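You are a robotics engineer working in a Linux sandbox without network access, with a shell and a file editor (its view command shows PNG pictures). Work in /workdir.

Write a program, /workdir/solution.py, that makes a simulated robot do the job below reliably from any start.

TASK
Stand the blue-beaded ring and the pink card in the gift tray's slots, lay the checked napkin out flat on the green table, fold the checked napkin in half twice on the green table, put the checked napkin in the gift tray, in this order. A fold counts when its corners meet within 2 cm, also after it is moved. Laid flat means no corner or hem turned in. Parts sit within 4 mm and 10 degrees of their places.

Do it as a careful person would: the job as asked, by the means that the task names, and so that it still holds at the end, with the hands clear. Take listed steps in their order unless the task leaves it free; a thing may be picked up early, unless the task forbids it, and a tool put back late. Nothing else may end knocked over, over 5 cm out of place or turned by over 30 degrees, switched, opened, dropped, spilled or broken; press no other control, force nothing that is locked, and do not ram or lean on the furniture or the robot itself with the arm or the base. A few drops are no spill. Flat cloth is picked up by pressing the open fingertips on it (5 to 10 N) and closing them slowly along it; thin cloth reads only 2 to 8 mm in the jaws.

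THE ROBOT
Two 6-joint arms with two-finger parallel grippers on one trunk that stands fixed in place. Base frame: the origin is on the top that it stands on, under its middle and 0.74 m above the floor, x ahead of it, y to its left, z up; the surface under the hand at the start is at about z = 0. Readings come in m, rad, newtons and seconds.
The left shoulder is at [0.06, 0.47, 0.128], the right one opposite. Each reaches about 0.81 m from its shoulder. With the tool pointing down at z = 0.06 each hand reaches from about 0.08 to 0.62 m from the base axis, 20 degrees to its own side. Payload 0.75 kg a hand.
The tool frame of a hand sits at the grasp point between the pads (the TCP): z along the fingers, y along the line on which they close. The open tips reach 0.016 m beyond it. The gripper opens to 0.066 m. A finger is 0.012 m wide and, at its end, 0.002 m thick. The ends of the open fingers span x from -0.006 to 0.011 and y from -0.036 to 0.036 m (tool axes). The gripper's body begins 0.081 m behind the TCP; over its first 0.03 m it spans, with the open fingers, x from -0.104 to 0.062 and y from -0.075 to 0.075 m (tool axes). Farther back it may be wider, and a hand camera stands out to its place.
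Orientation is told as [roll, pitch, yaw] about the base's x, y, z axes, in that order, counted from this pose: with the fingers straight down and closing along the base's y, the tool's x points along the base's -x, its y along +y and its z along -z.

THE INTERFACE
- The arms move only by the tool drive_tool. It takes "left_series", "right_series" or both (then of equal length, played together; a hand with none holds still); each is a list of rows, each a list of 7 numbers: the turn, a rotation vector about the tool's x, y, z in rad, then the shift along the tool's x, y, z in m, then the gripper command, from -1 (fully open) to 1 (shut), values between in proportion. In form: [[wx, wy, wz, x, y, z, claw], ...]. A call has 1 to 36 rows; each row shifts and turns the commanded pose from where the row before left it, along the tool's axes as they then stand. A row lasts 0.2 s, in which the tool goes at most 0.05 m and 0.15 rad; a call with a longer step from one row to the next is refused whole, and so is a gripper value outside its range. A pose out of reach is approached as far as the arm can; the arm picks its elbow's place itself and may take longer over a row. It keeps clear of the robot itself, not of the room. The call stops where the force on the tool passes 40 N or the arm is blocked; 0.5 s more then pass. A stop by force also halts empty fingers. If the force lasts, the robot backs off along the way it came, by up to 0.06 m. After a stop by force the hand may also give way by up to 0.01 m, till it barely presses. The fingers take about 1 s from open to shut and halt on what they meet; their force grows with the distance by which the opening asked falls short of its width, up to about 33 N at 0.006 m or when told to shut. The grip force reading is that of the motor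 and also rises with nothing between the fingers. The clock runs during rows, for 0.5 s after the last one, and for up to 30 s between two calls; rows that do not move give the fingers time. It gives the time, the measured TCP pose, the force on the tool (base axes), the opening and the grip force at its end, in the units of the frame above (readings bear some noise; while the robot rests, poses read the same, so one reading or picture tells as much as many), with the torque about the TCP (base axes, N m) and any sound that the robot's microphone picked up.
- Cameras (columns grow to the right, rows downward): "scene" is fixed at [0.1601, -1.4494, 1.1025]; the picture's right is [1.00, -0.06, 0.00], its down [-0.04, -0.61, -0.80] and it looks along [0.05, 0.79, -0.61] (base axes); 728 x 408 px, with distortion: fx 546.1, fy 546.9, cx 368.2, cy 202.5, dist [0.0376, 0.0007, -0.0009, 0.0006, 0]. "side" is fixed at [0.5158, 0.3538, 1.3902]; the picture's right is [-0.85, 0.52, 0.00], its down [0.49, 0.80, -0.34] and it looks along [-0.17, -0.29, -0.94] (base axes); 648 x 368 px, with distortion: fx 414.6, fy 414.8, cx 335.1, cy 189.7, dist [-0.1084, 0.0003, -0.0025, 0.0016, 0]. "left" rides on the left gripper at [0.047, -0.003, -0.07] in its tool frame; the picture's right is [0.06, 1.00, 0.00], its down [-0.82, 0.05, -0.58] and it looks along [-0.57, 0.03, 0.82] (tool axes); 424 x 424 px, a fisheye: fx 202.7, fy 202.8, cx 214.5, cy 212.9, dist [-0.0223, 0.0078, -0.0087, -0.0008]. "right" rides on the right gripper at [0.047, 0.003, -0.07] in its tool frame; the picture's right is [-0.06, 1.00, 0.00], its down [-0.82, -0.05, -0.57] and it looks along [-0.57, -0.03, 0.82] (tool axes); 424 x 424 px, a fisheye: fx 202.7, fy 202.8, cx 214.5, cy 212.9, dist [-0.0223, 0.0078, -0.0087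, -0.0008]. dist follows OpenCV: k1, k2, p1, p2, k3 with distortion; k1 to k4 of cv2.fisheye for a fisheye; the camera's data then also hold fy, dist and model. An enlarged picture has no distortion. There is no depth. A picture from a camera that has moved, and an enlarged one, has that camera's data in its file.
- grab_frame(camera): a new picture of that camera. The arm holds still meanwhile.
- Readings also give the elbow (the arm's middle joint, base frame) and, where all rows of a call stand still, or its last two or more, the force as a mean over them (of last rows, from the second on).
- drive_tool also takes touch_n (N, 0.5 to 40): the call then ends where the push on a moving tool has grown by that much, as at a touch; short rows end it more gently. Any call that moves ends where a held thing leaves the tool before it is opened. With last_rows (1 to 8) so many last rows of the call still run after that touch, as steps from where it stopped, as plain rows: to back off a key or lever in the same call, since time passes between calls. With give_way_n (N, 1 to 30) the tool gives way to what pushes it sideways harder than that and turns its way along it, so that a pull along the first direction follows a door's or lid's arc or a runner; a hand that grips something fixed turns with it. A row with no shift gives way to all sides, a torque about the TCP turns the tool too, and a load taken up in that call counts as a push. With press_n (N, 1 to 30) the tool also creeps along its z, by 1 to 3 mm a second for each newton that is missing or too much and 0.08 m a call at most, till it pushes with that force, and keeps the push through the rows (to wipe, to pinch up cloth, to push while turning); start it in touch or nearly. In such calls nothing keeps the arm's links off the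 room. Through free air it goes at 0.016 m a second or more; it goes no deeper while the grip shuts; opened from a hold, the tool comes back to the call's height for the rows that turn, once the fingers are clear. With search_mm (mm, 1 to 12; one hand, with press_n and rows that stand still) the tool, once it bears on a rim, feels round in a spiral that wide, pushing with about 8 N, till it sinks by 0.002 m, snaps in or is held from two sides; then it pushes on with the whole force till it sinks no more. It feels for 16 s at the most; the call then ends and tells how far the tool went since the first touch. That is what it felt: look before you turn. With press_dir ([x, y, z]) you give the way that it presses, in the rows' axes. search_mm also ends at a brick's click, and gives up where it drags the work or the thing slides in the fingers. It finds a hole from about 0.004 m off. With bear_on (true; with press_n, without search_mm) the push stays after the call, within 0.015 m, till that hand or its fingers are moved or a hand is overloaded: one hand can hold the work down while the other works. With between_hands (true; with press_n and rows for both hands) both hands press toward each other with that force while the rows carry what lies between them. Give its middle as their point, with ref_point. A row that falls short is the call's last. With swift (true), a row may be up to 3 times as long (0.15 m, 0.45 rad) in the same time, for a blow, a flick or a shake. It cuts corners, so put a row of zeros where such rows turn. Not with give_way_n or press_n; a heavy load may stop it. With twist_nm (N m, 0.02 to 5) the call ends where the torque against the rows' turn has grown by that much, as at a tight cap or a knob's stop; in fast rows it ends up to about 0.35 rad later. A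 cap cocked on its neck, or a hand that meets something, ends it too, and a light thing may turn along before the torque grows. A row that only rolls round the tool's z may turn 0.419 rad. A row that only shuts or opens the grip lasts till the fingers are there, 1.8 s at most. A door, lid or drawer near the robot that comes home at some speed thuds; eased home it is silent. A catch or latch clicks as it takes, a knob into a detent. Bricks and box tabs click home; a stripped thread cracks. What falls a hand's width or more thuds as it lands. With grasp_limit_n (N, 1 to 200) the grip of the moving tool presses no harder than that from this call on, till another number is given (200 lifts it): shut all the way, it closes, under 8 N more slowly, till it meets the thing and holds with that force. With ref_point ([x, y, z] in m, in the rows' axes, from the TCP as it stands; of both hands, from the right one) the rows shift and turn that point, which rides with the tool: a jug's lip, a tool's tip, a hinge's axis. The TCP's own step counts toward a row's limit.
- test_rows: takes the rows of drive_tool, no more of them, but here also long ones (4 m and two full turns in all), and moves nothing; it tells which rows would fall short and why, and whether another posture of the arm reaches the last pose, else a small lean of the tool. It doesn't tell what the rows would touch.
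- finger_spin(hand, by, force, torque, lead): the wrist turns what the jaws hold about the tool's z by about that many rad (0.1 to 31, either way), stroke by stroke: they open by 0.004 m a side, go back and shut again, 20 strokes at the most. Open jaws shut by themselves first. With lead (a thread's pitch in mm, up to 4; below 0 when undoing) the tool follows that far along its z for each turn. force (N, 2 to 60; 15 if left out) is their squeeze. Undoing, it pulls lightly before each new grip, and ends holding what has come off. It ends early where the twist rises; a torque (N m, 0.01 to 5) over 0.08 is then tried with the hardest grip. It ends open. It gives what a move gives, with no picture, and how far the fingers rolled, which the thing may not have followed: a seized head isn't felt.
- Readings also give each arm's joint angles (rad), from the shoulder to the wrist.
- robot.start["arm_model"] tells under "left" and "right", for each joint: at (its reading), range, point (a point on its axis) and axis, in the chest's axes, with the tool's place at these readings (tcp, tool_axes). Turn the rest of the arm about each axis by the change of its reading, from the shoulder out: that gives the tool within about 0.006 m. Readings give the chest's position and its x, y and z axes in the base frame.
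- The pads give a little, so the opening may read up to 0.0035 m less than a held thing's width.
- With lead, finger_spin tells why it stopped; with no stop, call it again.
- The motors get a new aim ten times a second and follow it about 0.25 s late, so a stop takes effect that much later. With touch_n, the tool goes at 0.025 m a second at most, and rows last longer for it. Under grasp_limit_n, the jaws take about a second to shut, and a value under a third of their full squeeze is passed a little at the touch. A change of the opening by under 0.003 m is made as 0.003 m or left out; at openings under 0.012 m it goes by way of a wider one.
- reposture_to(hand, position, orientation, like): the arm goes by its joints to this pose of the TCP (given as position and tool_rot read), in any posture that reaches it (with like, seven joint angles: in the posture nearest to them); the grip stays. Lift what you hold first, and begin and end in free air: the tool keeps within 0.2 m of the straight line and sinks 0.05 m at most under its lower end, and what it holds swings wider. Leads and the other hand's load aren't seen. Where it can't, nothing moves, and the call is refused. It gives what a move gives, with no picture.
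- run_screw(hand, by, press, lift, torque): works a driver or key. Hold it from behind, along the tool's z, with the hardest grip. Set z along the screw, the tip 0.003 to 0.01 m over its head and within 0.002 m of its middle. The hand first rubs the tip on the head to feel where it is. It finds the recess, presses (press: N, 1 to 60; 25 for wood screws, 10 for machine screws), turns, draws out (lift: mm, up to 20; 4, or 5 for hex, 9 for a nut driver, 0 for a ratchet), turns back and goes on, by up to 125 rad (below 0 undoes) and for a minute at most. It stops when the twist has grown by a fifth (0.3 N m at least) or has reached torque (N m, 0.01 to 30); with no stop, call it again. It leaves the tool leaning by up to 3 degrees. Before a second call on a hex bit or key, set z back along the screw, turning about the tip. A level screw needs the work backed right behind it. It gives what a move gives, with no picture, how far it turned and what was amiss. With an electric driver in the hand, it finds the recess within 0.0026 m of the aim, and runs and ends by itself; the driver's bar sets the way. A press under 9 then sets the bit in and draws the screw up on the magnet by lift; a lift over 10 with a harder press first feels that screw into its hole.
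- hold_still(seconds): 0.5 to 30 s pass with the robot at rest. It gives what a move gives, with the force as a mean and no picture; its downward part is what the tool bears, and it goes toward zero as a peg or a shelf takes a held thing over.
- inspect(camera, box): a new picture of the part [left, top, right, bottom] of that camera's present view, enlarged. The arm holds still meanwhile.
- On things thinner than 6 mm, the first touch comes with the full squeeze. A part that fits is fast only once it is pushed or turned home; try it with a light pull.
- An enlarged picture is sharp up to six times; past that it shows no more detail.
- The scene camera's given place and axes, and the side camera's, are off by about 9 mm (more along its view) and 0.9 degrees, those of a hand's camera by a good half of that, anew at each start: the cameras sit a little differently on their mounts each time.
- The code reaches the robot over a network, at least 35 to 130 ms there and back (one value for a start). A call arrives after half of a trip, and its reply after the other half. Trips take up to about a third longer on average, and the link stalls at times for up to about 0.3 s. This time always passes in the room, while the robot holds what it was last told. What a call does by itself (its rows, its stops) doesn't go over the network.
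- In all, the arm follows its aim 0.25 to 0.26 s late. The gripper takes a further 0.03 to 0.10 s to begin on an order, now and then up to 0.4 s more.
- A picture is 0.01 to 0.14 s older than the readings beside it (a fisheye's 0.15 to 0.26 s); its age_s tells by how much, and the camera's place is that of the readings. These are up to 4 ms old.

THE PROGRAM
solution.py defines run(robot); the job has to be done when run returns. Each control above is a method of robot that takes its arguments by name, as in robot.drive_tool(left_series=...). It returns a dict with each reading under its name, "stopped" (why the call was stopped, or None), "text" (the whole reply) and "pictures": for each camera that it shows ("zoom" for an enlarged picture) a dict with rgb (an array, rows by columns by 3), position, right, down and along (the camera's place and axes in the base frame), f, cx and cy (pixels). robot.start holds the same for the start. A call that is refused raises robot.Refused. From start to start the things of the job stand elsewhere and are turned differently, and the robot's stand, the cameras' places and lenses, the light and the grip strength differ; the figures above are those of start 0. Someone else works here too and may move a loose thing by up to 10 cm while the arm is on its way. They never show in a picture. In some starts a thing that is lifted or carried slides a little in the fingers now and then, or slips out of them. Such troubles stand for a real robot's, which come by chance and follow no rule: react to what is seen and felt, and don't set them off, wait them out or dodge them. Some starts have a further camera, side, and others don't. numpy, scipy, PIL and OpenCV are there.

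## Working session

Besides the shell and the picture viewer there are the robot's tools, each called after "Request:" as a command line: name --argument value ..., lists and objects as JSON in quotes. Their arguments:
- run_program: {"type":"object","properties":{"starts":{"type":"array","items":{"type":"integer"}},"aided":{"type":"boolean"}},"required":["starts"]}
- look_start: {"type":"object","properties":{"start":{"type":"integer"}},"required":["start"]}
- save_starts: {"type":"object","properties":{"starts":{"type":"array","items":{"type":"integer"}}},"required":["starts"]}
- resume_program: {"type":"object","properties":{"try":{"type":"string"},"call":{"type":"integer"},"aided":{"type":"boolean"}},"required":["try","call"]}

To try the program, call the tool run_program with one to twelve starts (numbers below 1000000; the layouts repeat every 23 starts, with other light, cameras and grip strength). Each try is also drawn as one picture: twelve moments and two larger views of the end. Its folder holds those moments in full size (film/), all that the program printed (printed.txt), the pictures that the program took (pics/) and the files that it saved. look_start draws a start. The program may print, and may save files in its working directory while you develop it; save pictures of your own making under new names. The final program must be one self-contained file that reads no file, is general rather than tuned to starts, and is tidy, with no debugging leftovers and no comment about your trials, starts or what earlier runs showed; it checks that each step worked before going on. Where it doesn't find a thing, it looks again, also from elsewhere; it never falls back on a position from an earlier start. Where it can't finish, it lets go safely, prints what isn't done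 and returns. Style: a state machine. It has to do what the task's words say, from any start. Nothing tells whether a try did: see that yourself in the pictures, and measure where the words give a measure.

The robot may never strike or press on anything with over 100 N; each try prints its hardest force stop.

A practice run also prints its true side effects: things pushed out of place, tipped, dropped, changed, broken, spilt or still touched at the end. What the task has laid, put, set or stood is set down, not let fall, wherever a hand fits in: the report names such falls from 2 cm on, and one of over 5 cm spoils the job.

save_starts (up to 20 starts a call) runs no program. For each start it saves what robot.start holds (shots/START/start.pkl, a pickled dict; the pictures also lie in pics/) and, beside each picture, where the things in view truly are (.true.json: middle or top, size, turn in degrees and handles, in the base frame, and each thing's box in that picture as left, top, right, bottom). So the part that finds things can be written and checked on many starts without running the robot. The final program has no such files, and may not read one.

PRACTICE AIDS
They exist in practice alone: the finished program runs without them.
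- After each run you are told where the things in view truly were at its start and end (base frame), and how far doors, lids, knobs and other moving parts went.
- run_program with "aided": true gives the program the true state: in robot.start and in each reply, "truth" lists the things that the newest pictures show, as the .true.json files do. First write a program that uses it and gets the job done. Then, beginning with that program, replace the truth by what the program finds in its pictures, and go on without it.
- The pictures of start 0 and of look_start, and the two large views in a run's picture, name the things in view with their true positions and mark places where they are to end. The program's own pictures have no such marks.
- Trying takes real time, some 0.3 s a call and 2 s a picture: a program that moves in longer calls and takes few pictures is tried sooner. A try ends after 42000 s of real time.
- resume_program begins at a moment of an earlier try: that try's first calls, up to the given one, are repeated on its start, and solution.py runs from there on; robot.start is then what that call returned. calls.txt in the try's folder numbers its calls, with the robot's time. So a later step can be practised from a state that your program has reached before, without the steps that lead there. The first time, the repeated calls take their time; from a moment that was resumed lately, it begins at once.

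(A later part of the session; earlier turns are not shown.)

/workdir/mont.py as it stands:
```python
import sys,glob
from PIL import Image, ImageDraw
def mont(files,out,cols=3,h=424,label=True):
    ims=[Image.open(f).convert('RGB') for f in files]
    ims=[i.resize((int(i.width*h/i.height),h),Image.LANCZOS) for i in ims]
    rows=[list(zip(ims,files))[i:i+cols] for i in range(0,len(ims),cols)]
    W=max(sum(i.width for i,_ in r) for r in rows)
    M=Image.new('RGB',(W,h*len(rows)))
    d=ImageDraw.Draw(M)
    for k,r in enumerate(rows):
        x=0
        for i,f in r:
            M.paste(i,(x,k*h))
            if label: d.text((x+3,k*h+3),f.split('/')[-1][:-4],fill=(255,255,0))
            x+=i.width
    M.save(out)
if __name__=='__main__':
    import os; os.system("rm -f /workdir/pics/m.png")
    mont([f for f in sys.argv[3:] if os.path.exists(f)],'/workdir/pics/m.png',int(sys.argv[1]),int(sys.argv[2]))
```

```bash
cd /workdir && grep "^   at" runs/031_start6/out.txt runs/031_start18/out.txt | cut -d: -f2- | sort | uniq -c; grep NAP runs/031_start18/out.txt | awk '{printf "%s:%s ",$1,$(NF-2)}'; echo; python mont.py 4 380 $(ls runs/031_start6/v/*top.png | head -16)
```

```text
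      8    at plan:125<follow:133<move:136<open_along:107<spread:279<flatten:161
      3    at plan:125<follow:133<withdraw:113
     18    at plan:125<open_along:103<spread:279<flatten:161
      1    at play:110<run:129<follow:133<move:136<pinch:92<spread:275<flatten:161
150:0.29 167:0.42 185:0.59 205:0.73 225:0.82 246:0.80 265:0.79 291:0.85 310:0.85 328:0.87 349:0.84 367:0.79 388:0.89 405:0.85 423:0.85 441:0.81 461:0.75 481:0.80 500:0.77 526:0.76 544:0.73 564:0.82 584:0.81 604:0.82 623:0.76 640:0.86 659:0.85 680:0.81 700:0.88 719:0.86 739:0.83 758:0.81 777:0.73 797:0.85 816:0.83 834:0.78 853:0.84 871:0.88 891:0.87 912:0.92 931:0.82 951:0.87 968:0.80 987:0.79 1008:0.93 1025:[342 1043:[355 
```

View /workdir/pics/m.png

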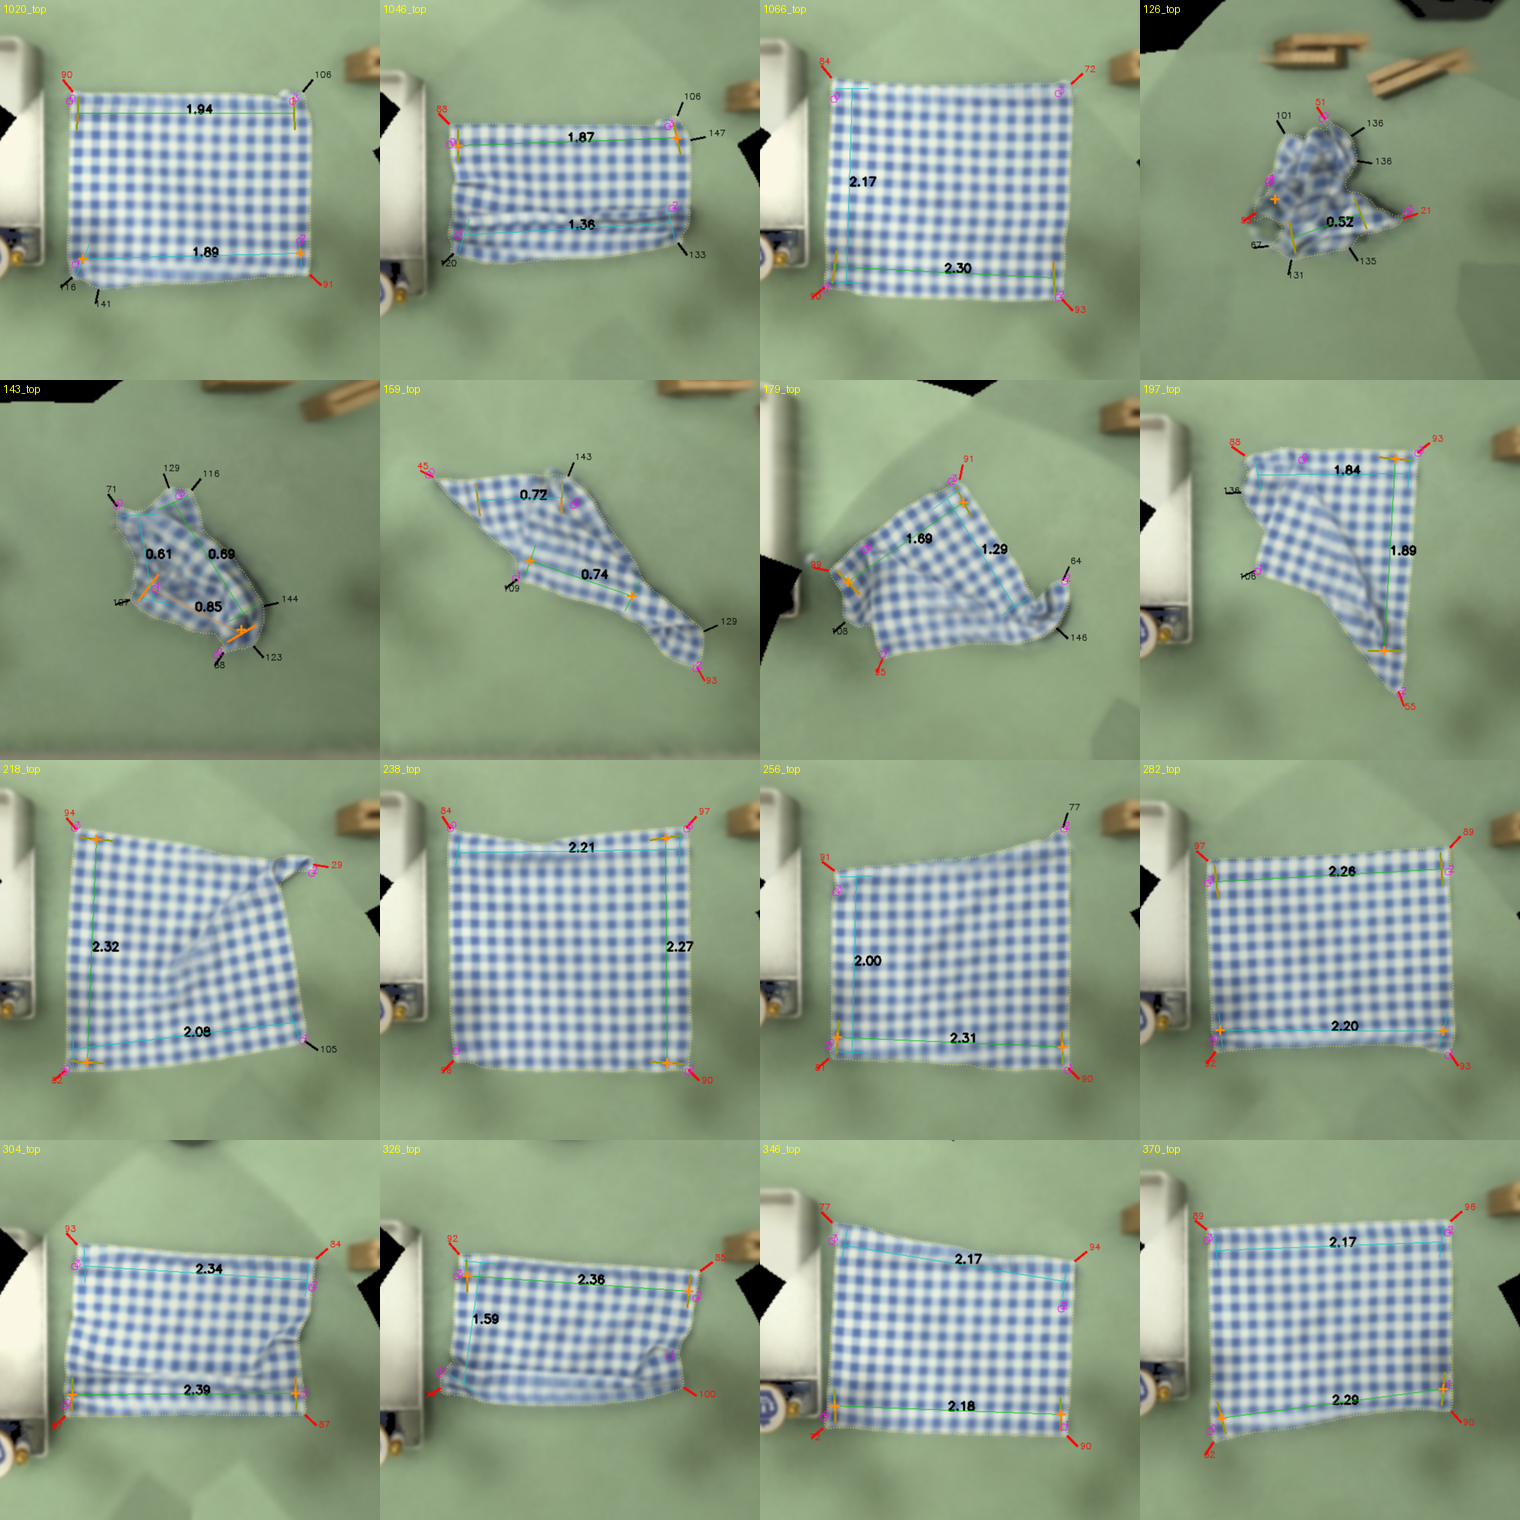

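```bash
cd /workdir && for s in 16 18 6 13; do echo $s $(stat -c %y runs/031_start$s/c000.pkl | cut -c12-19) $(stat -c %y runs/031_start$s/out.txt | cut -c12-19) $(stat -c %y runs/031_start$s/film.png | cut -c12-19); done; for c in 026 062 101 126 238 256; do ls -l --time-style=+%T runs/031_start6/c$c.pkl | awk '{print $6,$7,$5}'; done; du -sh runs; df -h /workdir | tail -1; cat dev/harness.py; tail -5 runs/031_start18/out.txt; grep -n "NAP" runs/031_start18/out.txt | tail -3
```

```text
16 16:53:10 17:08:53 00:00:00
18 16:53:07 21:23:43 00:00:00
6 16:53:10 21:24:33 00:00:00
13 16:53:10 17:25:13 00:00:00
16:55:31 runs/031_start6/c026.pkl 2700212
16:59:53 runs/031_start6/c062.pkl 2700394
17:04:19 runs/031_start6/c101.pkl 2700670
17:06:54 runs/031_start6/c126.pkl 19098043
17:40:09 runs/031_start6/c238.pkl 19655114
17:44:58 runs/031_start6/c256.pkl 19572123
7.2G	runs
/dev/vda        252G  8.9G   73G  11% /
import sys,os,time,pickle,glob
sys.path.insert(0,'/workdir/src')
import numpy as np
np.set_printoptions(precision=4,suppress=True,linewidth=200)
class Dev:
    """logs calls; keeps the newest truth"""
    def __init__(s,robot,base=0):
        s._r=robot; s.start=robot.start; s.Refused=robot.Refused; s.n=base; s.truth={}; s.body=None; s.moves=[]; s.t=robot.start.get('t',0); s.t0=time.time()
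        s._truth(robot.start)
    def _truth(s,r):
        for t in r.get('truth') or []: s.truth[t['name']+('_top' if 'top' in t else '')]=t
    def __getattr__(s,name):
        f=getattr(s._r,name)
        def call(**k):
            r=f(**k); s.n+=1; s._truth(r); s.t=r.get('t',s.t)
            if 'text' in r and name not in('grab_frame','inspect'):
                std=('t','position','tool_rot','force','moment','grip_width','gripper_force','joint angles','elbow','chest position','chest axes','mean force','stops so far','hardest press of base, trunk or arm so far')
                ex=[l for l in r['text'].split('\n') if l and l.split(':')[0].replace('left_','').replace('right_','') not in std and 'joints allow' not in l]
                if ex: print('   !!',s.n,ex)
            return r
        return call
    def save(s,name,obj):
        b=s.body; b.robot=None
        pickle.dump((s.n,s.start,s.truth,b,obj),open(name+'.pkl','wb')); b.robot=s
        print('CHECKPOINT',name,'call',s.n,'t',s.t,'real',round(time.time()-s.t0))
def begin(robot):
    sys.stdout=open('out.txt','w',buffering=1)
    return Dev(robot)
def resume(robot,path):
    d=begin(robot); d.n,d.start,T,d.body,obj=pickle.load(open(path,'rb')); d.truth={**T,**d.truth}; d.body.robot=d
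    return d,d.body,obj
def film(d,tag,cams=('side','scene'),at=None,half=0.25):
    import cv2
    from cam import Cam
    for c in cams:
        if c not in d.start['pictures']: continue
        C=Cam(d.start['pictures'][c]); at=np.array([0.35,0.05,0.1] if at is None else at); u=C.proj(at); h=C.f[0]*half/np.linalg.norm(at-C.p); H,W=C.rgb.shape[:2]
        box=[int(max(0,u[0]-h*1.2)),int(max(0,u[1]-h)),int(min(W,u[0]+h*1.2)),int(min(H,u[1]+h))]
        im=d.inspect(camera=c,box=box)['pictures']['zoom']['rgb']
        os.makedirs('v',exist_ok=True); cv2.imwrite(f'v/{d.n:03d}_{tag}_{c}.png',im[...,::-1])
def keep(d,tag,pic):
    import cv2
    os.makedirs('v',exist_ok=True); cv2.imwrite(f'v/{d.n:03d}_{tag}_{pic.arm.name}.png',pic.data['rgb'][...,::-1])
 1059 fit l block [ 0.  -0.3  0.1] [-0.6 -0.2 -0. ] q0.98 | block [210 231  23] y-90 t1
 1062 down [217.9 231.8   1.6] [-0.4  0.  89.7]
 1065 fit l block [-0.4  0.3  4.1] [-0.  -0.   0.1] q0.97 | block [211 228  15] y-90 t0
Not done: lay the napkin out flat; fold the napkin twice; put the napkin in the tray.
END 2112 calls 1066 ring [ 452 -319   51] y-90 t0 card [ 452 -441   43] y90 t0 stand [237 384  13] y-79 t0 block [211 228  15] y-90 t0 open 0.46 top 24 pairs 34 47 [ 385 -149   15] [ 381 -182    6] [390 157  16] [355 184   1]
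334: 1008 NAP area 0.1128 dev 5 sides [326 345 323 348] folds 0 | open 0.93 top 12
340: 1025 NAP area 0.0582 dev 15 sides [350 149 355 181] folds None | open 0.49 top 21 pairs 37 46 [ 317 -180   14] [ 356 -156   11] [365 153  16] [342 179   2]
346: 1043 NAP area 0.0547 dev 16 sides [353 117 356 194] folds None | open 0.46 top 24 pairs 34 47 [ 385 -149   15] [ 381 -182    6] [390 157  16] [355 184   1]
```

```bash
cd /workdir && sed -n 197,257p runs/031_start6/calls.txt | cut -c1-70 | awk '{printf "%s | ", $0; if (NR%3==0) print ""}'; sed -n '300,346p' runs/031_start18/out.txt | grep -v "== \|^   at" | sed 's/  */ /g' | cut -c1-150 | tail -22
```

```text
197 391.3 s grab_frame | 198 400.1 s drive_tool | 199 401.8 s drive_tool | 
200 403.0 s drive_tool | 201 404.0 s drive_tool | 202 405.0 s drive_tool | 
203 407.8 s drive_tool | 204 409.5 s drive_tool | 205 415.2 s drive_tool | 
206 416.3 s drive_tool | 207 417.3 s drive_tool | 208 425.0 s drive_tool | 
209 426.2 s drive_tool | 210 427.2 s drive_tool | 211 428.2 s drive_tool | 
212 429.2 s drive_tool | 213 430.8 s drive_tool | 214 432.1 s drive_tool | 
215 433.5 s drive_tool | 216 438.7 s drive_tool | 217 438.8 s grab_frame | 
218 438.9 s grab_frame | 219 445.0 s drive_tool | 220 446.6 s drive_tool | 
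221 447.8 s drive_tool | 222 448.8 s drive_tool | 223 449.8 s drive_tool | 
224 452.3 s drive_tool | 225 453.9 s drive_tool | 226 459.5 s drive_tool | 
227 460.7 s drive_tool | 228 461.8 s drive_tool | 229 469.5 s drive_tool | 
230 470.6 s drive_tool | 231 471.6 s drive_tool | 232 472.6 s drive_tool | 
233 474.3 s drive_tool | 234 475.5 s drive_tool | 235 477.0 s drive_tool | 
236 482.4 s drive_tool | 237 482.5 s grab_frame | 238 482.6 s grab_frame | 
239 489.8 s drive_tool | 240 491.5 s drive_tool | 241 492.7 s drive_tool | 
242 493.7 s drive_tool | 243 494.7 s drive_tool | 244 496.9 s drive_tool | 
245 498.6 s drive_tool | 246 503.9 s drive_tool | 247 505.1 s drive_tool | 
248 513.0 s drive_tool | 249 514.1 s drive_tool | 250 515.1 s drive_tool | 
251 516.7 s drive_tool | 252 518.0 s drive_tool | 253 519.4 s drive_tool | 
254 524.5 s drive_tool | 255 524.5 s grab_frame | 256 524.6 s grab_frame | 
257 529.0 s drive_tool |  941 span 0.271 -> 0.283 [0.0026, 0.0019]
 951 NAP area 0.1050 dev 8 sides [319 336 298 343] folds None | open 0.87 top 23
 951 hem 2.12 [ 241 -141] [ 548 -118]
 957 pinch [[0.1, 0.1, 1.3], [-0.3, -0.2, 0.3]] [0.0054, 0.0058] [0.0017, 0.0017]
 959 span 0.308 -> 0.314 [0.0017, 0.0017]
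 968 NAP area 0.0964 dev 13 sides [347 265 349 290] folds None | open 0.80 top 18
 968 hem 2.23 [ 516 -137] [480 185]
 975 pinch [[-0.5, 0.4, -2.0], [-0.0, -0.1, -0.9]] [0.002, 0.0019] [0.002, 0.0017]
 978 span 0.324 -> 0.337 [0.002, 0.0017]
 987 NAP area 0.0958 dev 9 sides [302 348 248 349] folds None | open 0.79 top 18
 987 hem 2.38 [ 278 -149] [290 175]
 994 pinch [[-0.3, 0.2, -1.1], [-0.6, -0.2, -1.2]] [0.0075, 0.007] [0.0019, 0.0017]
 997 span 0.324 -> 0.336 [0.0019, 0.0017]
 1008 NAP area 0.1128 dev 5 sides [326 345 323 348] folds 0 | open 0.93 top 12
 1015 pinch [[-0.8, 1.0, -1.7], [-0.3, -0.7, -1.5]] [0.002, 0.0015] [0.002, 0.0015]
 1016 span 0.321 -> 0.323 [0.002, 0.0015]
 1018 laid open 0.46 top 26
 1025 NAP area 0.0582 dev 15 sides [350 149 355 181] folds None | open 0.49 top 21 pairs 37 46 [ 317 -180 14] [ 356 -156 11] [365 153 16] [342 179 2]
 1025 hem 1.94 [ 234 -158] [228 162]
 1032 pinch [[-0.4, 0.6, -0.0], [-0.8, 0.4, -1.3]] [0.006, 0.0027] [0.0024, 0.0027]
 1034 span 0.320 -> 0.326 [0.0022, 0.0026]
 1043 NAP area 0.0547 dev 16 sides [353 117 356 194] folds None | open 0.46 top 24 pairs 34 47 [ 385 -149 15] [ 381 -182 6] [390 157 16] [355 184 1]
```

```bash
cd /workdir; ls; wc -l src/*.py; cat solution.py; cat dev/job.py
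```

```text
dev
mont.py
pics
runs
shots
show_truth.py
solution.py
src
start0
   135 src/a_head.py
   198 src/b_arm.py
   127 src/c_picture.py
   166 src/d_calib.py
   250 src/e_body.py
   169 src/f_map.py
   304 src/f_things.py
   350 src/g_cloth.py
   461 src/h_parts.py
   288 src/i_job.py
  2448 total
import sys; sys.path.insert(0,'/workdir/dev')
from job import *
run=guarded(whole)
"""dev wrapper: the job with logging against the truth"""
from aided import *
import i_job
from i_job import *
NAMES={'cornered ring':'blue-beaded ring','ring':'blue-beaded ring','fallen ring':'blue-beaded ring','card':'pink card','stand':'card stand','block':'ring block','full stand':'card stand'}
def tr(d,n):
    t=d.truth.get(NAMES[n]); return '%s %s y%.0f t%.0f'%(n,(np.array(t['centre'])*1e3).round().astype(int),t['yaw'],t['tilt']) if t else ''
def ntr(d):
    t=d.truth.get('checked napkin')
    if not t or 'own_corners' not in t: return None,''
    C=np.array(t['own_corners']); D=norm(C[:,None]-C)*1e3
    s='open %.2f top %.0f'%(t['lies_open'],t['top_z']*1e3)
    if D.max()<60: s+=' worst %.0f '%D.max()+' '.join(str((c*1e3).round().astype(int)) for c in C[np.argsort(-C[:,2])])
    elif np.sort(D,1)[:,1].max()<50: s+=' pairs %.0f %.0f '%(np.sort(D,1)[:,1].min(),np.sort(D,1)[:,1].max())+' '.join(str((c*1e3).round().astype(int)) for c in C[np.lexsort((-C[:,2],C[:,1]>C[:,1].mean()))])
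    return C,s
def hook(d,job,verbose=1):
    b=job.body; cur=['ring']; store=[]; os.makedirs('v',exist_ok=True); last={}
    def dump(name,obj):
        b.robot=None; pickle.dump(obj,open(name,'wb')); b.robot=d
    def peek():
        if d.truth: d.inspect(camera='right',box=[150,150,270,270])
    import g_cloth
    if not hasattr(g_cloth,'ov0'): g_cloth.ov0=g_cloth.overview
    def ov(body,c):
        last['pics']=g_cloth.ov0(body,c); return last['pics']
    g_cloth.overview=ov
    def log(tag,*a):
        if tag=='state':
            print(f'{d.n} t{d.t:.0f} == {a[0]}')
            if a[0]!='inspect_napkin': dump(f'c{d.n:03d}.pkl',(d.n,d.start,d.truth,job,a[0]))
        elif tag=='trouble':
            import traceback; print('   at','<'.join(f'{f.name}:{f.lineno}' for f in traceback.extract_tb(a[0].__traceback__)[:0:-1]))
        elif tag=='fit':
            p,name,f,q,f0=a; cv2.imwrite(f'v/{d.n:03d}_{name.replace(" ","")}_{p.arm.name}.png',fitpic(p)[...,::-1])
            if name in NAMES: cur[0]=name
            dump(f'v/{d.n:03d}_fit.pkl',(b,name,p.arm.name,p.data,p.q,p.width,f0,f,dict(d.truth)))
            print(f' {d.n} fit {p.arm.name[0]} {name} {told(f,f0)} q{q:.2f}', '|',tr(d,cur[0]))
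        elif tag=='gripped': print(f' {d.n} gripped {a[0].gap} lean {np.degrees(np.arccos(min(1,-a[0].pose.R[2,2]))):.0f}')
        elif tag in('at','down'): print(f' {d.n} {tag}',told(a[1]))
        elif tag=='slot': peek(); print(f' {d.n} {a[1]}',told(a[2]),a[0].force.round(),'|',tr(d,cur[0]))
        elif tag=='any ring': print(f' {d.n} any ring',told(a[0]),round(a[1],2),'|',tr(d,'ring'))
        elif tag=='napkin':
            tv=a[0]; C,s=ntr(d); q,dev=tv.quad(); last['tv']=tv; last['C']=C; last['f']=f'v/{d.n:03d}_top.png'
            print(f' {d.n} NAP area {tv.area:.4f} dev {dev*1e3:.0f} sides',(norm(np.roll(q,-1,0)-q)*1e3).round().astype(int),'folds',a[1],'|',s)
            cv2.imwrite(last['f'],draw(tv,C)); dump(f'v/{d.n:03d}_top.pkl',(b,[(p.arm.name,p.data,p.q,p.width) for p in last['pics']],C))
        elif tag in('hem','trail'):
            pts=[g.p for g in a[0].grips] if tag=='hem' else [p.p for p in a[0].values()]
            print(f' {d.n} {tag}',round(a[0].merit,2) if tag=='hem' else [x.name for x in a[0]],*[(p[:2]*1e3).round().astype(int) for p in pts])
            cv2.imwrite(last['f'],draw(last['tv'],last['C'],pts))
        elif tag=='press': last['press']=[((x.pose.p-P.p)*1e3).round(1).tolist() for x,P in a[0].items()]
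        elif tag=='shut': last['shut']=[x.gap for x in a[0]]
        elif tag=='lifted': print(f' {d.n} pinch',last['press'],last['shut'],[x.gap for x in a[0]])
        elif tag=='taut': print(f' {d.n} span {a[0]:.3f} -> {a[1]:.3f}',[x.gap for x in b.arms])
        elif tag=='laid':
            if job.folds>0: peek(); print(f' {d.n} laid',ntr(d)[1])
        elif tag in('calibrated','tray'): print(' ',tag,*a)
    HOOK[0]=log
def report(d): print('END',int(d.t),'calls',d.n,*[tr(d,n) for n in('ring','card','stand','block')],ntr(d)[1])
def whole(robot):
    d=begin(robot); job=Job(d); d.body=job.body; hook(d,job); job.run(); report(d)
def go_on(robot,path,state=None):
    d=begin(robot); d.n,d.start,T,job,st=pickle.load(open(path,'rb')); d.truth={**T,**d.truth}; d.body=job.body; job.body.robot=d
    hook(d,job); return d,job,state or st
```

```bash
cd /workdir; cat src/g_cloth.py
```

```text
from f_map import *

# ---------------------------------------------------------------------------- handling the napkin

HOVER = 0.08
TOUCH = 0.005               # height of fingertips that just touch the cloth
DEEP_BITE = 0.048           # the jaws' opening for a pinch through all layers
BENCH = np.array([0.39, 0.0, 0.0])                      # where both hands work with ease
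WORK = Box(BENCH + 0.01 * Y, 0.0, (0.48, 0.42), 1.0)    # what the napkin sweeps over


def overview(body, centre):
    """Look at the table round a point, with each hand that gets near enough."""
    postures, lookers = {arm: arm.parked for arm in body.arms}, []
    for arm in body.arms:
        poses, costs = [], []
        for out, aside, z in itertools.product((0, 0.05, 0.1, 0.17, 0.25, 0.35), (0.14, 0.2), (0.3, 0.34)):
            near = at_height(centre, z) + arm.side * aside * Y
            tip = near + out * unit(at_height(arm.shoulder - near, 0))
            aim = at_height(centre, 0) + arm.side * 0.05 * Y - tip
            poses.append(Pose(tip, attitude(bearing(tip - arm.shoulder), np.arctan2(norm(aim[:2]), z), bearing(aim))))
            costs.append(2 * norm(aim[:2]))
        for choice in body.ranked(arm, poses, costs):
            if body.clearance({**postures, arm: choice.q}) > 0.02:
                postures[arm] = choice.q
                lookers.append(arm)
                break
    body.travel(postures, widths=dict.fromkeys(body.arms, OPEN))
    return [body.look(arm) for arm in lookers]


def see_napkin(body, near):
    """The napkin from above. It is looked for round a point first, and then all over the table."""
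    for place in (near, BENCH, BENCH + 0.33 * Y, BENCH - 0.33 * Y, BENCH - 0.25 * X):
        try:
            top = TopView(overview(body, place), body.room)
        except Unseen:
            continue
        return top if norm(top.middle - place) < 0.12 else TopView(overview(body, top.middle), body.room)
    raise Trouble("the napkin is nowhere to be seen")


def level_choices(body, arm, tip, yaws, costs):
    """Poses at a point that have both fingertips level, easiest first."""
    out = tip - arm.shoulder
    ways = [(Pose(tip, attitude(yaw, lean)), cost) for yaw, cost in zip(yaws, costs)
            for lean in np.arange(-0.75, 0.76, 0.15) if lean * np.cos(yaw - bearing(out)) > -0.2 or norm(out[:2]) < 0.45]
    return body.ranked(arm, *zip(*ways), skip=["bed"])


def pinch_choices(body, arm, grip, askew=(0, 0.25, -0.25)):
    turns, width = np.tile(askew, 2), arm.width
    arm.width = DEEP_BITE
    choices = level_choices(body, arm, at_height(grip.p, TOUCH),
                            grip.across + np.repeat([0.5, -0.5], len(askew)) * np.pi + turns, 1.5 * np.abs(turns))
    arm.width = width
    return choices


def compatible(body, choices):
    """Pairs of a choice for each hand that keep the arms apart, easiest first."""
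    balls = {arm: [arm.balls(choice.q) for choice in choices[arm]] for arm in body.arms}
    pairs = []
    for (a, u), (b, v) in itertools.product(*(zip(choices[arm], balls[arm]) for arm in body.arms)):
        gap = gap_between(u, v) - 0.012
        if gap > 0:
            pairs.append((a.cost + b.cost + np.exp(-gap / 0.02), dict(zip(body.arms, (a, b)))))
    return sorted(pairs, key=lambda pair: pair[0])


def hovering(arm, pose, height=HOVER):
    above = shifted(pose, height * Z)
    return above if arm.solve(above) is not None else arm.upright(above.p, yaw_of(pose.R))


def holds_cloth(arm):
    return arm.cargo is None and arm.width < 0.001 and arm.gap > 0.0007


def pinch(body, poses, bite=BITE):
    """Pinch the cloth up at these poses."""
    postures = {arm: arm.solve(hovering(arm, poses[arm])) if arm in poses else arm.parked for arm in body.arms}
    body.travel(postures, widths=dict.fromkeys(poses, bite))
    body.move({arm: shifted(pose, 0.01 * Z) for arm, pose in poses.items()}, step=0.025, rest=1, skip=["bed"])
    body.move(poses, step=0.008, rest=1, free=False, skip=["bed"])
    body.bear_down(list(poses), 4)
    LOG('press', poses)
    body.grip(dict.fromkeys(poses, 0.0), pace=0.006)
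    LOG('shut', poses)
    for arm in poses:
        arm.push = np.zeros(3)
    body.move({arm: shifted(arm.aim, 0.018 * Z) for arm in poses}, step=0.004, free=False, skip=["bed"])
    LOG('lifted', poses)
    if not all(map(holds_cloth, poses)):
        raise Trouble("a pinch came up empty")


def open_along(body, arms, way, further, width):
    """Open the jaws with the rear fingers staying put, then stroke on along a way."""
    count = int(width / 0.008)
    paths = {arm: [shifted(arm.aim, way * width / 2 * (i + 1) / count) for i in range(count)] for arm in arms}
    tracks = {arm: [(q, width * (i + 1) / count) for i, q in enumerate(plan)]
              for arm, plan in body.plan(paths, {arm: arm.goal for arm in arms}).items()}
    body.play(tracks, free=False)
    LOG('open', arms)
    if further:
        body.move({arm: shifted(arm.aim, way * further) for arm in arms}, step=0.008, free=False)


def withdraw(body, arms):
    for arm in arms:
        arm.push = np.zeros(3)
    body.follow({arm: [shifted(arm.aim, 0.02 * Z), hovering(arm, arm.aim)] for arm in arms}, step=0.025)


def release(body, arms):
    body.grip(dict.fromkeys(arms, DEEP_BITE), pace=0.008)
    withdraw(body, arms)


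def lower_cloth(body, arms):
    """Bring hands that hold the cloth down to the table: straight down, or else toward the bench."""
    for other in set(body.arms) - set(arms):
        body.travel({other: other.parked})
    offset = at_height(BENCH - np.mean([arm.pose.p for arm in arms], axis=0), 0)
    for share in (0.0, 0.5, 1.0):
        try:
            return body.move({arm: arm.upright(at_height(arm.pose.p + share * offset, 0.015), yaw_of(arm.pose.R), 0.3)
                              for arm in arms}, step=0.025, free=False, skip=["bed"])
        except NoWay:
            continue


def carried(ways, least=0.0, spacing=0.08):
    """Upright poses along equally long lists of points and yaws, one list for each arm."""
    paths = {arm: [] for arm in ways}
    for k in range(len(next(iter(ways.values()))) - 1):
        count = int(max(norm(way[k + 1][0] - way[k][0]) for way in ways.values()) / spacing) + 1
        for arm, way in ways.items():
            (a, u), (b, v) = way[k:k + 2]
            paths[arm] += [arm.upright(a + (b - a) * t, u + (v - u) * t, least) for t in np.arange(1, count + 1) / count]
    return paths


def staleness(point, used):
    """How near a point is to places where pinches led nowhere."""
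    return sum(np.exp(-(norm((point - other)[:2]) / 0.035) ** 2) for other in used)


def trail_lines(body, arm):
    """Where the far corner of a trailed napkin may come to lie, and the way it is trailed; best first."""
    x, y, angle = np.array(list(itertools.product(np.arange(0.2, 0.56, 0.03), np.arange(-0.12, 0.13, 0.03),
                                                  np.arange(0, 2 * np.pi, 0.15)))).T
    tails, alongs = np.c_[x, y, 0 * x], np.c_[np.cos(angle), np.sin(angle), 0 * x]
    covered = (tails[:, None] + np.array([0, 0.13, 0.13, 0.28, 0.28, 0.45])[:, None] * alongs[:, None]
               + np.array([0, 0.11, -0.11, 0.07, -0.07, 0])[:, None] * np.cross(Z, alongs)[:, None])
    cost = (20 * np.maximum(0.035 - body.room.distance(covered).min(1), 0)
            + 8 * np.maximum(norm((covered[:, -1] - arm.shoulder)[:, :2]) - 0.58, 0)
            + 8 * np.maximum(norm((tails - arm.shoulder)[:, :2]) - 0.55, 0)
            + 8 * np.maximum(0.15 - covered[..., 0].min(1), 0) + 4 * norm(tails + 0.08 * alongs - [0.31, 0, 0]))
    return [(tails[i], alongs[i]) for i in np.argsort(cost)[:3]]


def plan_trail(body, top, used):
    """A pinch, and a path that lifts the napkin by it and trails it out across the table."""
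    lines = {arm: trail_lines(body, arm) for arm in body.arms}
    for corner in sorted(top.corners(), key=lambda corner: 0.15 * staleness(corner.p - 0.04 * corner.outward, used)
                         - norm(corner.p - top.middle) - 0.1 * corner.true):
        grips = (Grip(corner.p - bite * corner.outward, bearing(corner.outward) + turn)
                 for bite in np.arange(0.03, 0.09, 0.004) for turn in (np.pi / 2, 0))
        grip = next(filter(top.has_room, grips), None)
        for arm in sorted(body.arms, key=lambda arm: norm(corner.p - arm.shoulder) - 0.2 * arm.side) if grip else ():
            for choice, (tail, along) in itertools.product(pinch_choices(body, arm, grip)[:6], lines[arm]):
                yaw = yaw_of(choice.pose.R)
                last = yaw + wrap(bearing(along) - bearing(corner.outward))
                over = at_height((grip.p + top.middle) / 2, 0.2)
                way = [(at_height(grip.p, 0.03), yaw), (over, yaw), (at_height(top.middle, 0.47), (3 * yaw + last) / 4),
                       (at_height(tail - 0.03 * along, 0.49), last), (at_height(tail + 0.03 * along, 0.4), last),
                       (at_height(tail + 0.4 * along, 0.03), last), (at_height(tail + 0.43 * along, TOUCH + 0.003), last)]
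                path = carried({arm: way})
                try:
                    body.plan(path, {arm: choice.q}, 0.08, skip=["arms", "bed"])
                    return {arm: choice.pose}, path
                except NoWay:
                    continue
    raise Trouble("no corner of the napkin is within reach")


class Lay:
    """Lifts the napkin by two points and lays it down behind the hands.

    The hands come down on either side of the point edge, with the cloth trailing toward back."""

    def __init__(self, body, choices, middle, turn, edge, back, hang, run, roll=0.0):
        self.body, self.edge, self.back, self.roll = body, edge, back, roll
        self.poses = {arm: choice.pose for arm, choice in choices.items()}
        left, right = (self.poses[arm].p for arm in body.arms)
        self.span, angle, start = norm(left - right), bearing(left - right), (left + right) / 2
        self.yaws = {arm: yaw_of(pose.R) - angle for arm, pose in self.poses.items()}
        self.square = angle + turn
        aloft = at_height(edge + 0.4 * run * back, hang + 0.06)
        self.up = [(start + 0.02 * Z, angle), (at_height((start + middle) / 2, 0.5 * hang), angle),
                   (at_height((middle + aloft) / 2, hang), angle + turn / 2), (aloft, self.square)]
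        self.down = self.up[-1:] + [(at_height(edge + behind * back, z), self.square) for behind, z in (
            (run, hang + 0.06), (run - 0.04, hang - 0.02), (0.85 * hang, 0.75 * hang), (0.07, 0.06))]
        plans = body.plan(self.abreast(self.up, self.span), {arm: choice.q for arm, choice in choices.items()}, 0.08)
        self.descent(self.span, {arm: plan[-1] for arm, plan in plans.items()}, 0.08)

    def abreast(self, stops, span):
        """Paths of both hands, a span apart, through a list of their middle and the bearing from right to left."""
        return carried({arm: [(middle + arm.side * span / 2 * heading(angle), self.yaws[arm] + angle)
                              for middle, angle in stops] for arm in self.body.arms}, 0.45 if span < 0.24 else 0.0)

    def descent(self, span, starts, step):
        """Joint angles that lay the cloth down, and end with the leading fingertips on the table."""
        body = self.body
        ends = {arm: level_choices(body, arm, at_height(self.edge, TOUCH + 0.001) + arm.side * span / 2 * heading(self.square),
                                   [self.yaws[arm] + self.square], [0.0]) for arm in body.arms}
        for _, choices in compatible(body, ends)[:4]:
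            paths = self.abreast(self.down, span)
            for arm, choice in choices.items():
                end = Pose(choice.pose.p, rot(self.roll * np.cross(self.back, Z)) @ choice.pose.R)
                paths[arm] += [shifted(end, 0.022 * Z + 0.015 * self.back), shifted(end, 0.01 * Z - 0.004 * self.back), end]
            try:
                return body.plan(paths, starts, step)
            except NoWay:
                continue
        raise NoWay("the hands can't lay the napkin down there")

    def apart(self):
        return norm(self.body.left.pose.p - self.body.right.pose.p)

    def draw_taut(self):
        """Part the hands till the cloth holds them back; returns how far apart they then are."""
        for span in np.arange(self.span + 0.014, 1.3 * SIDE, 0.014):
            self.body.follow(self.abreast(self.up[-1:] * 2, span), step=0.004, free=False)
            if span - self.apart() > 0.008:
                return self.apart()
        raise Trouble("the napkin is not held by both hands")

    def run(self, stretch):
        self.body.follow(self.abreast(self.up, self.span), step=0.033, rest=1)
        span = self.draw_taut() if stretch else self.span + 0.002
        LOG('taut', self.span, span)
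        self.body.run(self.descent(span, {arm: arm.goal for arm in self.body.arms}, 0.028), rest=1, free=False)
        LOG('laid')


def first_lay(options):
    """The cheapest of several lays, given by cost and arguments, that the arms can carry out; or None."""
    for _, arguments in sorted(options, key=lambda option: option[0])[:10]:
        try:
            return Lay(*arguments)
        except NoWay:
            continue
    return None


def plan_spread(body, grips, middle):
    options = []
    for ends in (grips, grips[::-1]):
        turn = wrap(np.pi / 2 - bearing(ends[0].p - ends[1].p))
        back = np.sign(np.cross(heading(ends[0].across), ends[0].p - ends[1].p)[2]) * X
        edge = BENCH - (SIDE / 2 - 0.075) * back
        run = abs(np.clip(edge[0] + 0.46 * back[0], 0.16, 0.65) - edge[0])
        if abs(turn) < 2.0:
            pairs = compatible(body, {arm: pinch_choices(body, arm, grip)[:14] for arm, grip in zip(body.arms, ends)})
            options += [(cost + 0.3 * abs(turn), (body, choices, middle, turn, edge, back, 0.33, run, 0.14))
                        for cost, choices in pairs]
    return first_lay(options)


def spread(body, lay):
    """Lift the napkin by a hem, draw it taut and lay it out; returns where the hands let go."""
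    pinch(body, lay.poses)
    lay.run(stretch=True)
    body.bear_down(body.arms, 4)
    ends = [arm.pose.p for arm in body.arms]
    open_along(body, body.arms, -lay.back, 0.02, BITE)
    withdraw(body, body.arms)
    return ends


def fold_grips(corners, along, inset):
    """Grips at the middles of those two sides of the napkin that run about along a direction."""
    k = np.argmax(np.abs(unit(np.roll(corners, -1, 0) - corners)[:2] @ along))
    a, b, c, d = np.roll(corners, -k, 0)
    first, second = (a + b) / 2, (c + d) / 2
    inward = unit(second - first)
    return [Grip(first + inset * inward, bearing(b - a)), Grip(second - inset * inward, bearing(c - d))]


def plan_fold(body, grips, middle, edge, back):
    options = []
    for ends in (grips, grips[::-1]):
        turn = wrap(bearing(back) + np.pi / 2 - bearing(ends[0].p - ends[1].p), np.pi)
        pairs = compatible(body, {arm: pinch_choices(body, arm, grip, [0])[:14] for arm, grip in zip(body.arms, ends)})
        options += [(cost, (body, choices, middle, turn, edge, back, 0.15, 0.22)) for cost, choices in pairs]
    return first_lay(options)


def fold(body, lay, stroke):
    """Lift the napkin by the middles of two sides, so that it hangs in halves, and lay it down so."""
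    pinch(body, lay.poses, DEEP_BITE)
    lay.run(stretch=False)
    body.settle({arm: shifted(arm.aim, 0.003 * Z) for arm in body.arms}, 0.0015, 1)
    open_along(body, body.arms, -lay.back, stroke, 0.03)
    withdraw(body, body.arms)


def folds_of(top):
    """How often the napkin is neatly folded in half, to judge by its outline; None if it is not neat."""
    corners, strays = top.quad()
    sides = norm(np.roll(corners, -1, 0) - corners)
    long, short = sorted((sides[::2], sides[1::2]), key=lambda pair: -pair.sum())
    whole, half = (0.322, 0.36), (0.15, 0.181)
    for folds, ranges in enumerate(((whole, whole), (whole, half), (half, half))):
        if strays < 0.011 and all(low < pair.min() and pair.max() < high for pair, (low, high) in zip((long, short), ranges)):
            return folds
    return None


def lies_in(top, bed):
    """Whether the folded napkin lies within the tray's bed, no larger than it was."""
    size = cv2.minAreaRect(top.outline[:, :2].astype(np.float32))[1]
    return box_distance(bed._replace(top=1.0), top.outline).max() < -0.002 and 0.11 < min(size) and max(size) < 0.19


def stow(body, corners, bed):
    """Pinch the folded napkin at its last fold, and draw it over the tray's rim onto the bed."""
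    arm, forward = body.right, heading(bed.yaw - np.pi / 2)
    k = np.argmax((np.roll(corners, -1, 0) + corners) @ forward)
    a, b = np.roll(corners, -k, 0)[:2]
    grip = Grip((a + b) / 2 + 0.026 * np.cross(Z, unit(b - a)), bearing(b - a))
    for choice in pinch_choices(body, arm, grip, [0])[:6]:
        yaw = yaw_of(choice.pose.R)
        last = yaw + wrap(bed.yaw - grip.across, np.pi)
        way = [(at_height(grip.p, 0.025), yaw), (at_height(grip.p + 0.05 * forward, 0.06), yaw)] + [
            (at_height(bed.centre + along * forward, z), last)
            for along, z in ((-0.08, 0.06), (-0.005, 0.055), (0.055, 0.018), (0.06, 0.011))]
        path = carried({arm: way})
        try:
            body.plan(path, {arm: choice.q}, 0.08, skip=["arms", "bed"])
        except NoWay:
            continue
        pinch(body, {arm: choice.pose}, DEEP_BITE)
        body.follow(path, step=0.02, free=False, skip=["bed"])
        body.bear_down([arm], 3)
        return release(body, [arm])
    raise NoWay("the folded napkin can't be brought to the tray from there")
```

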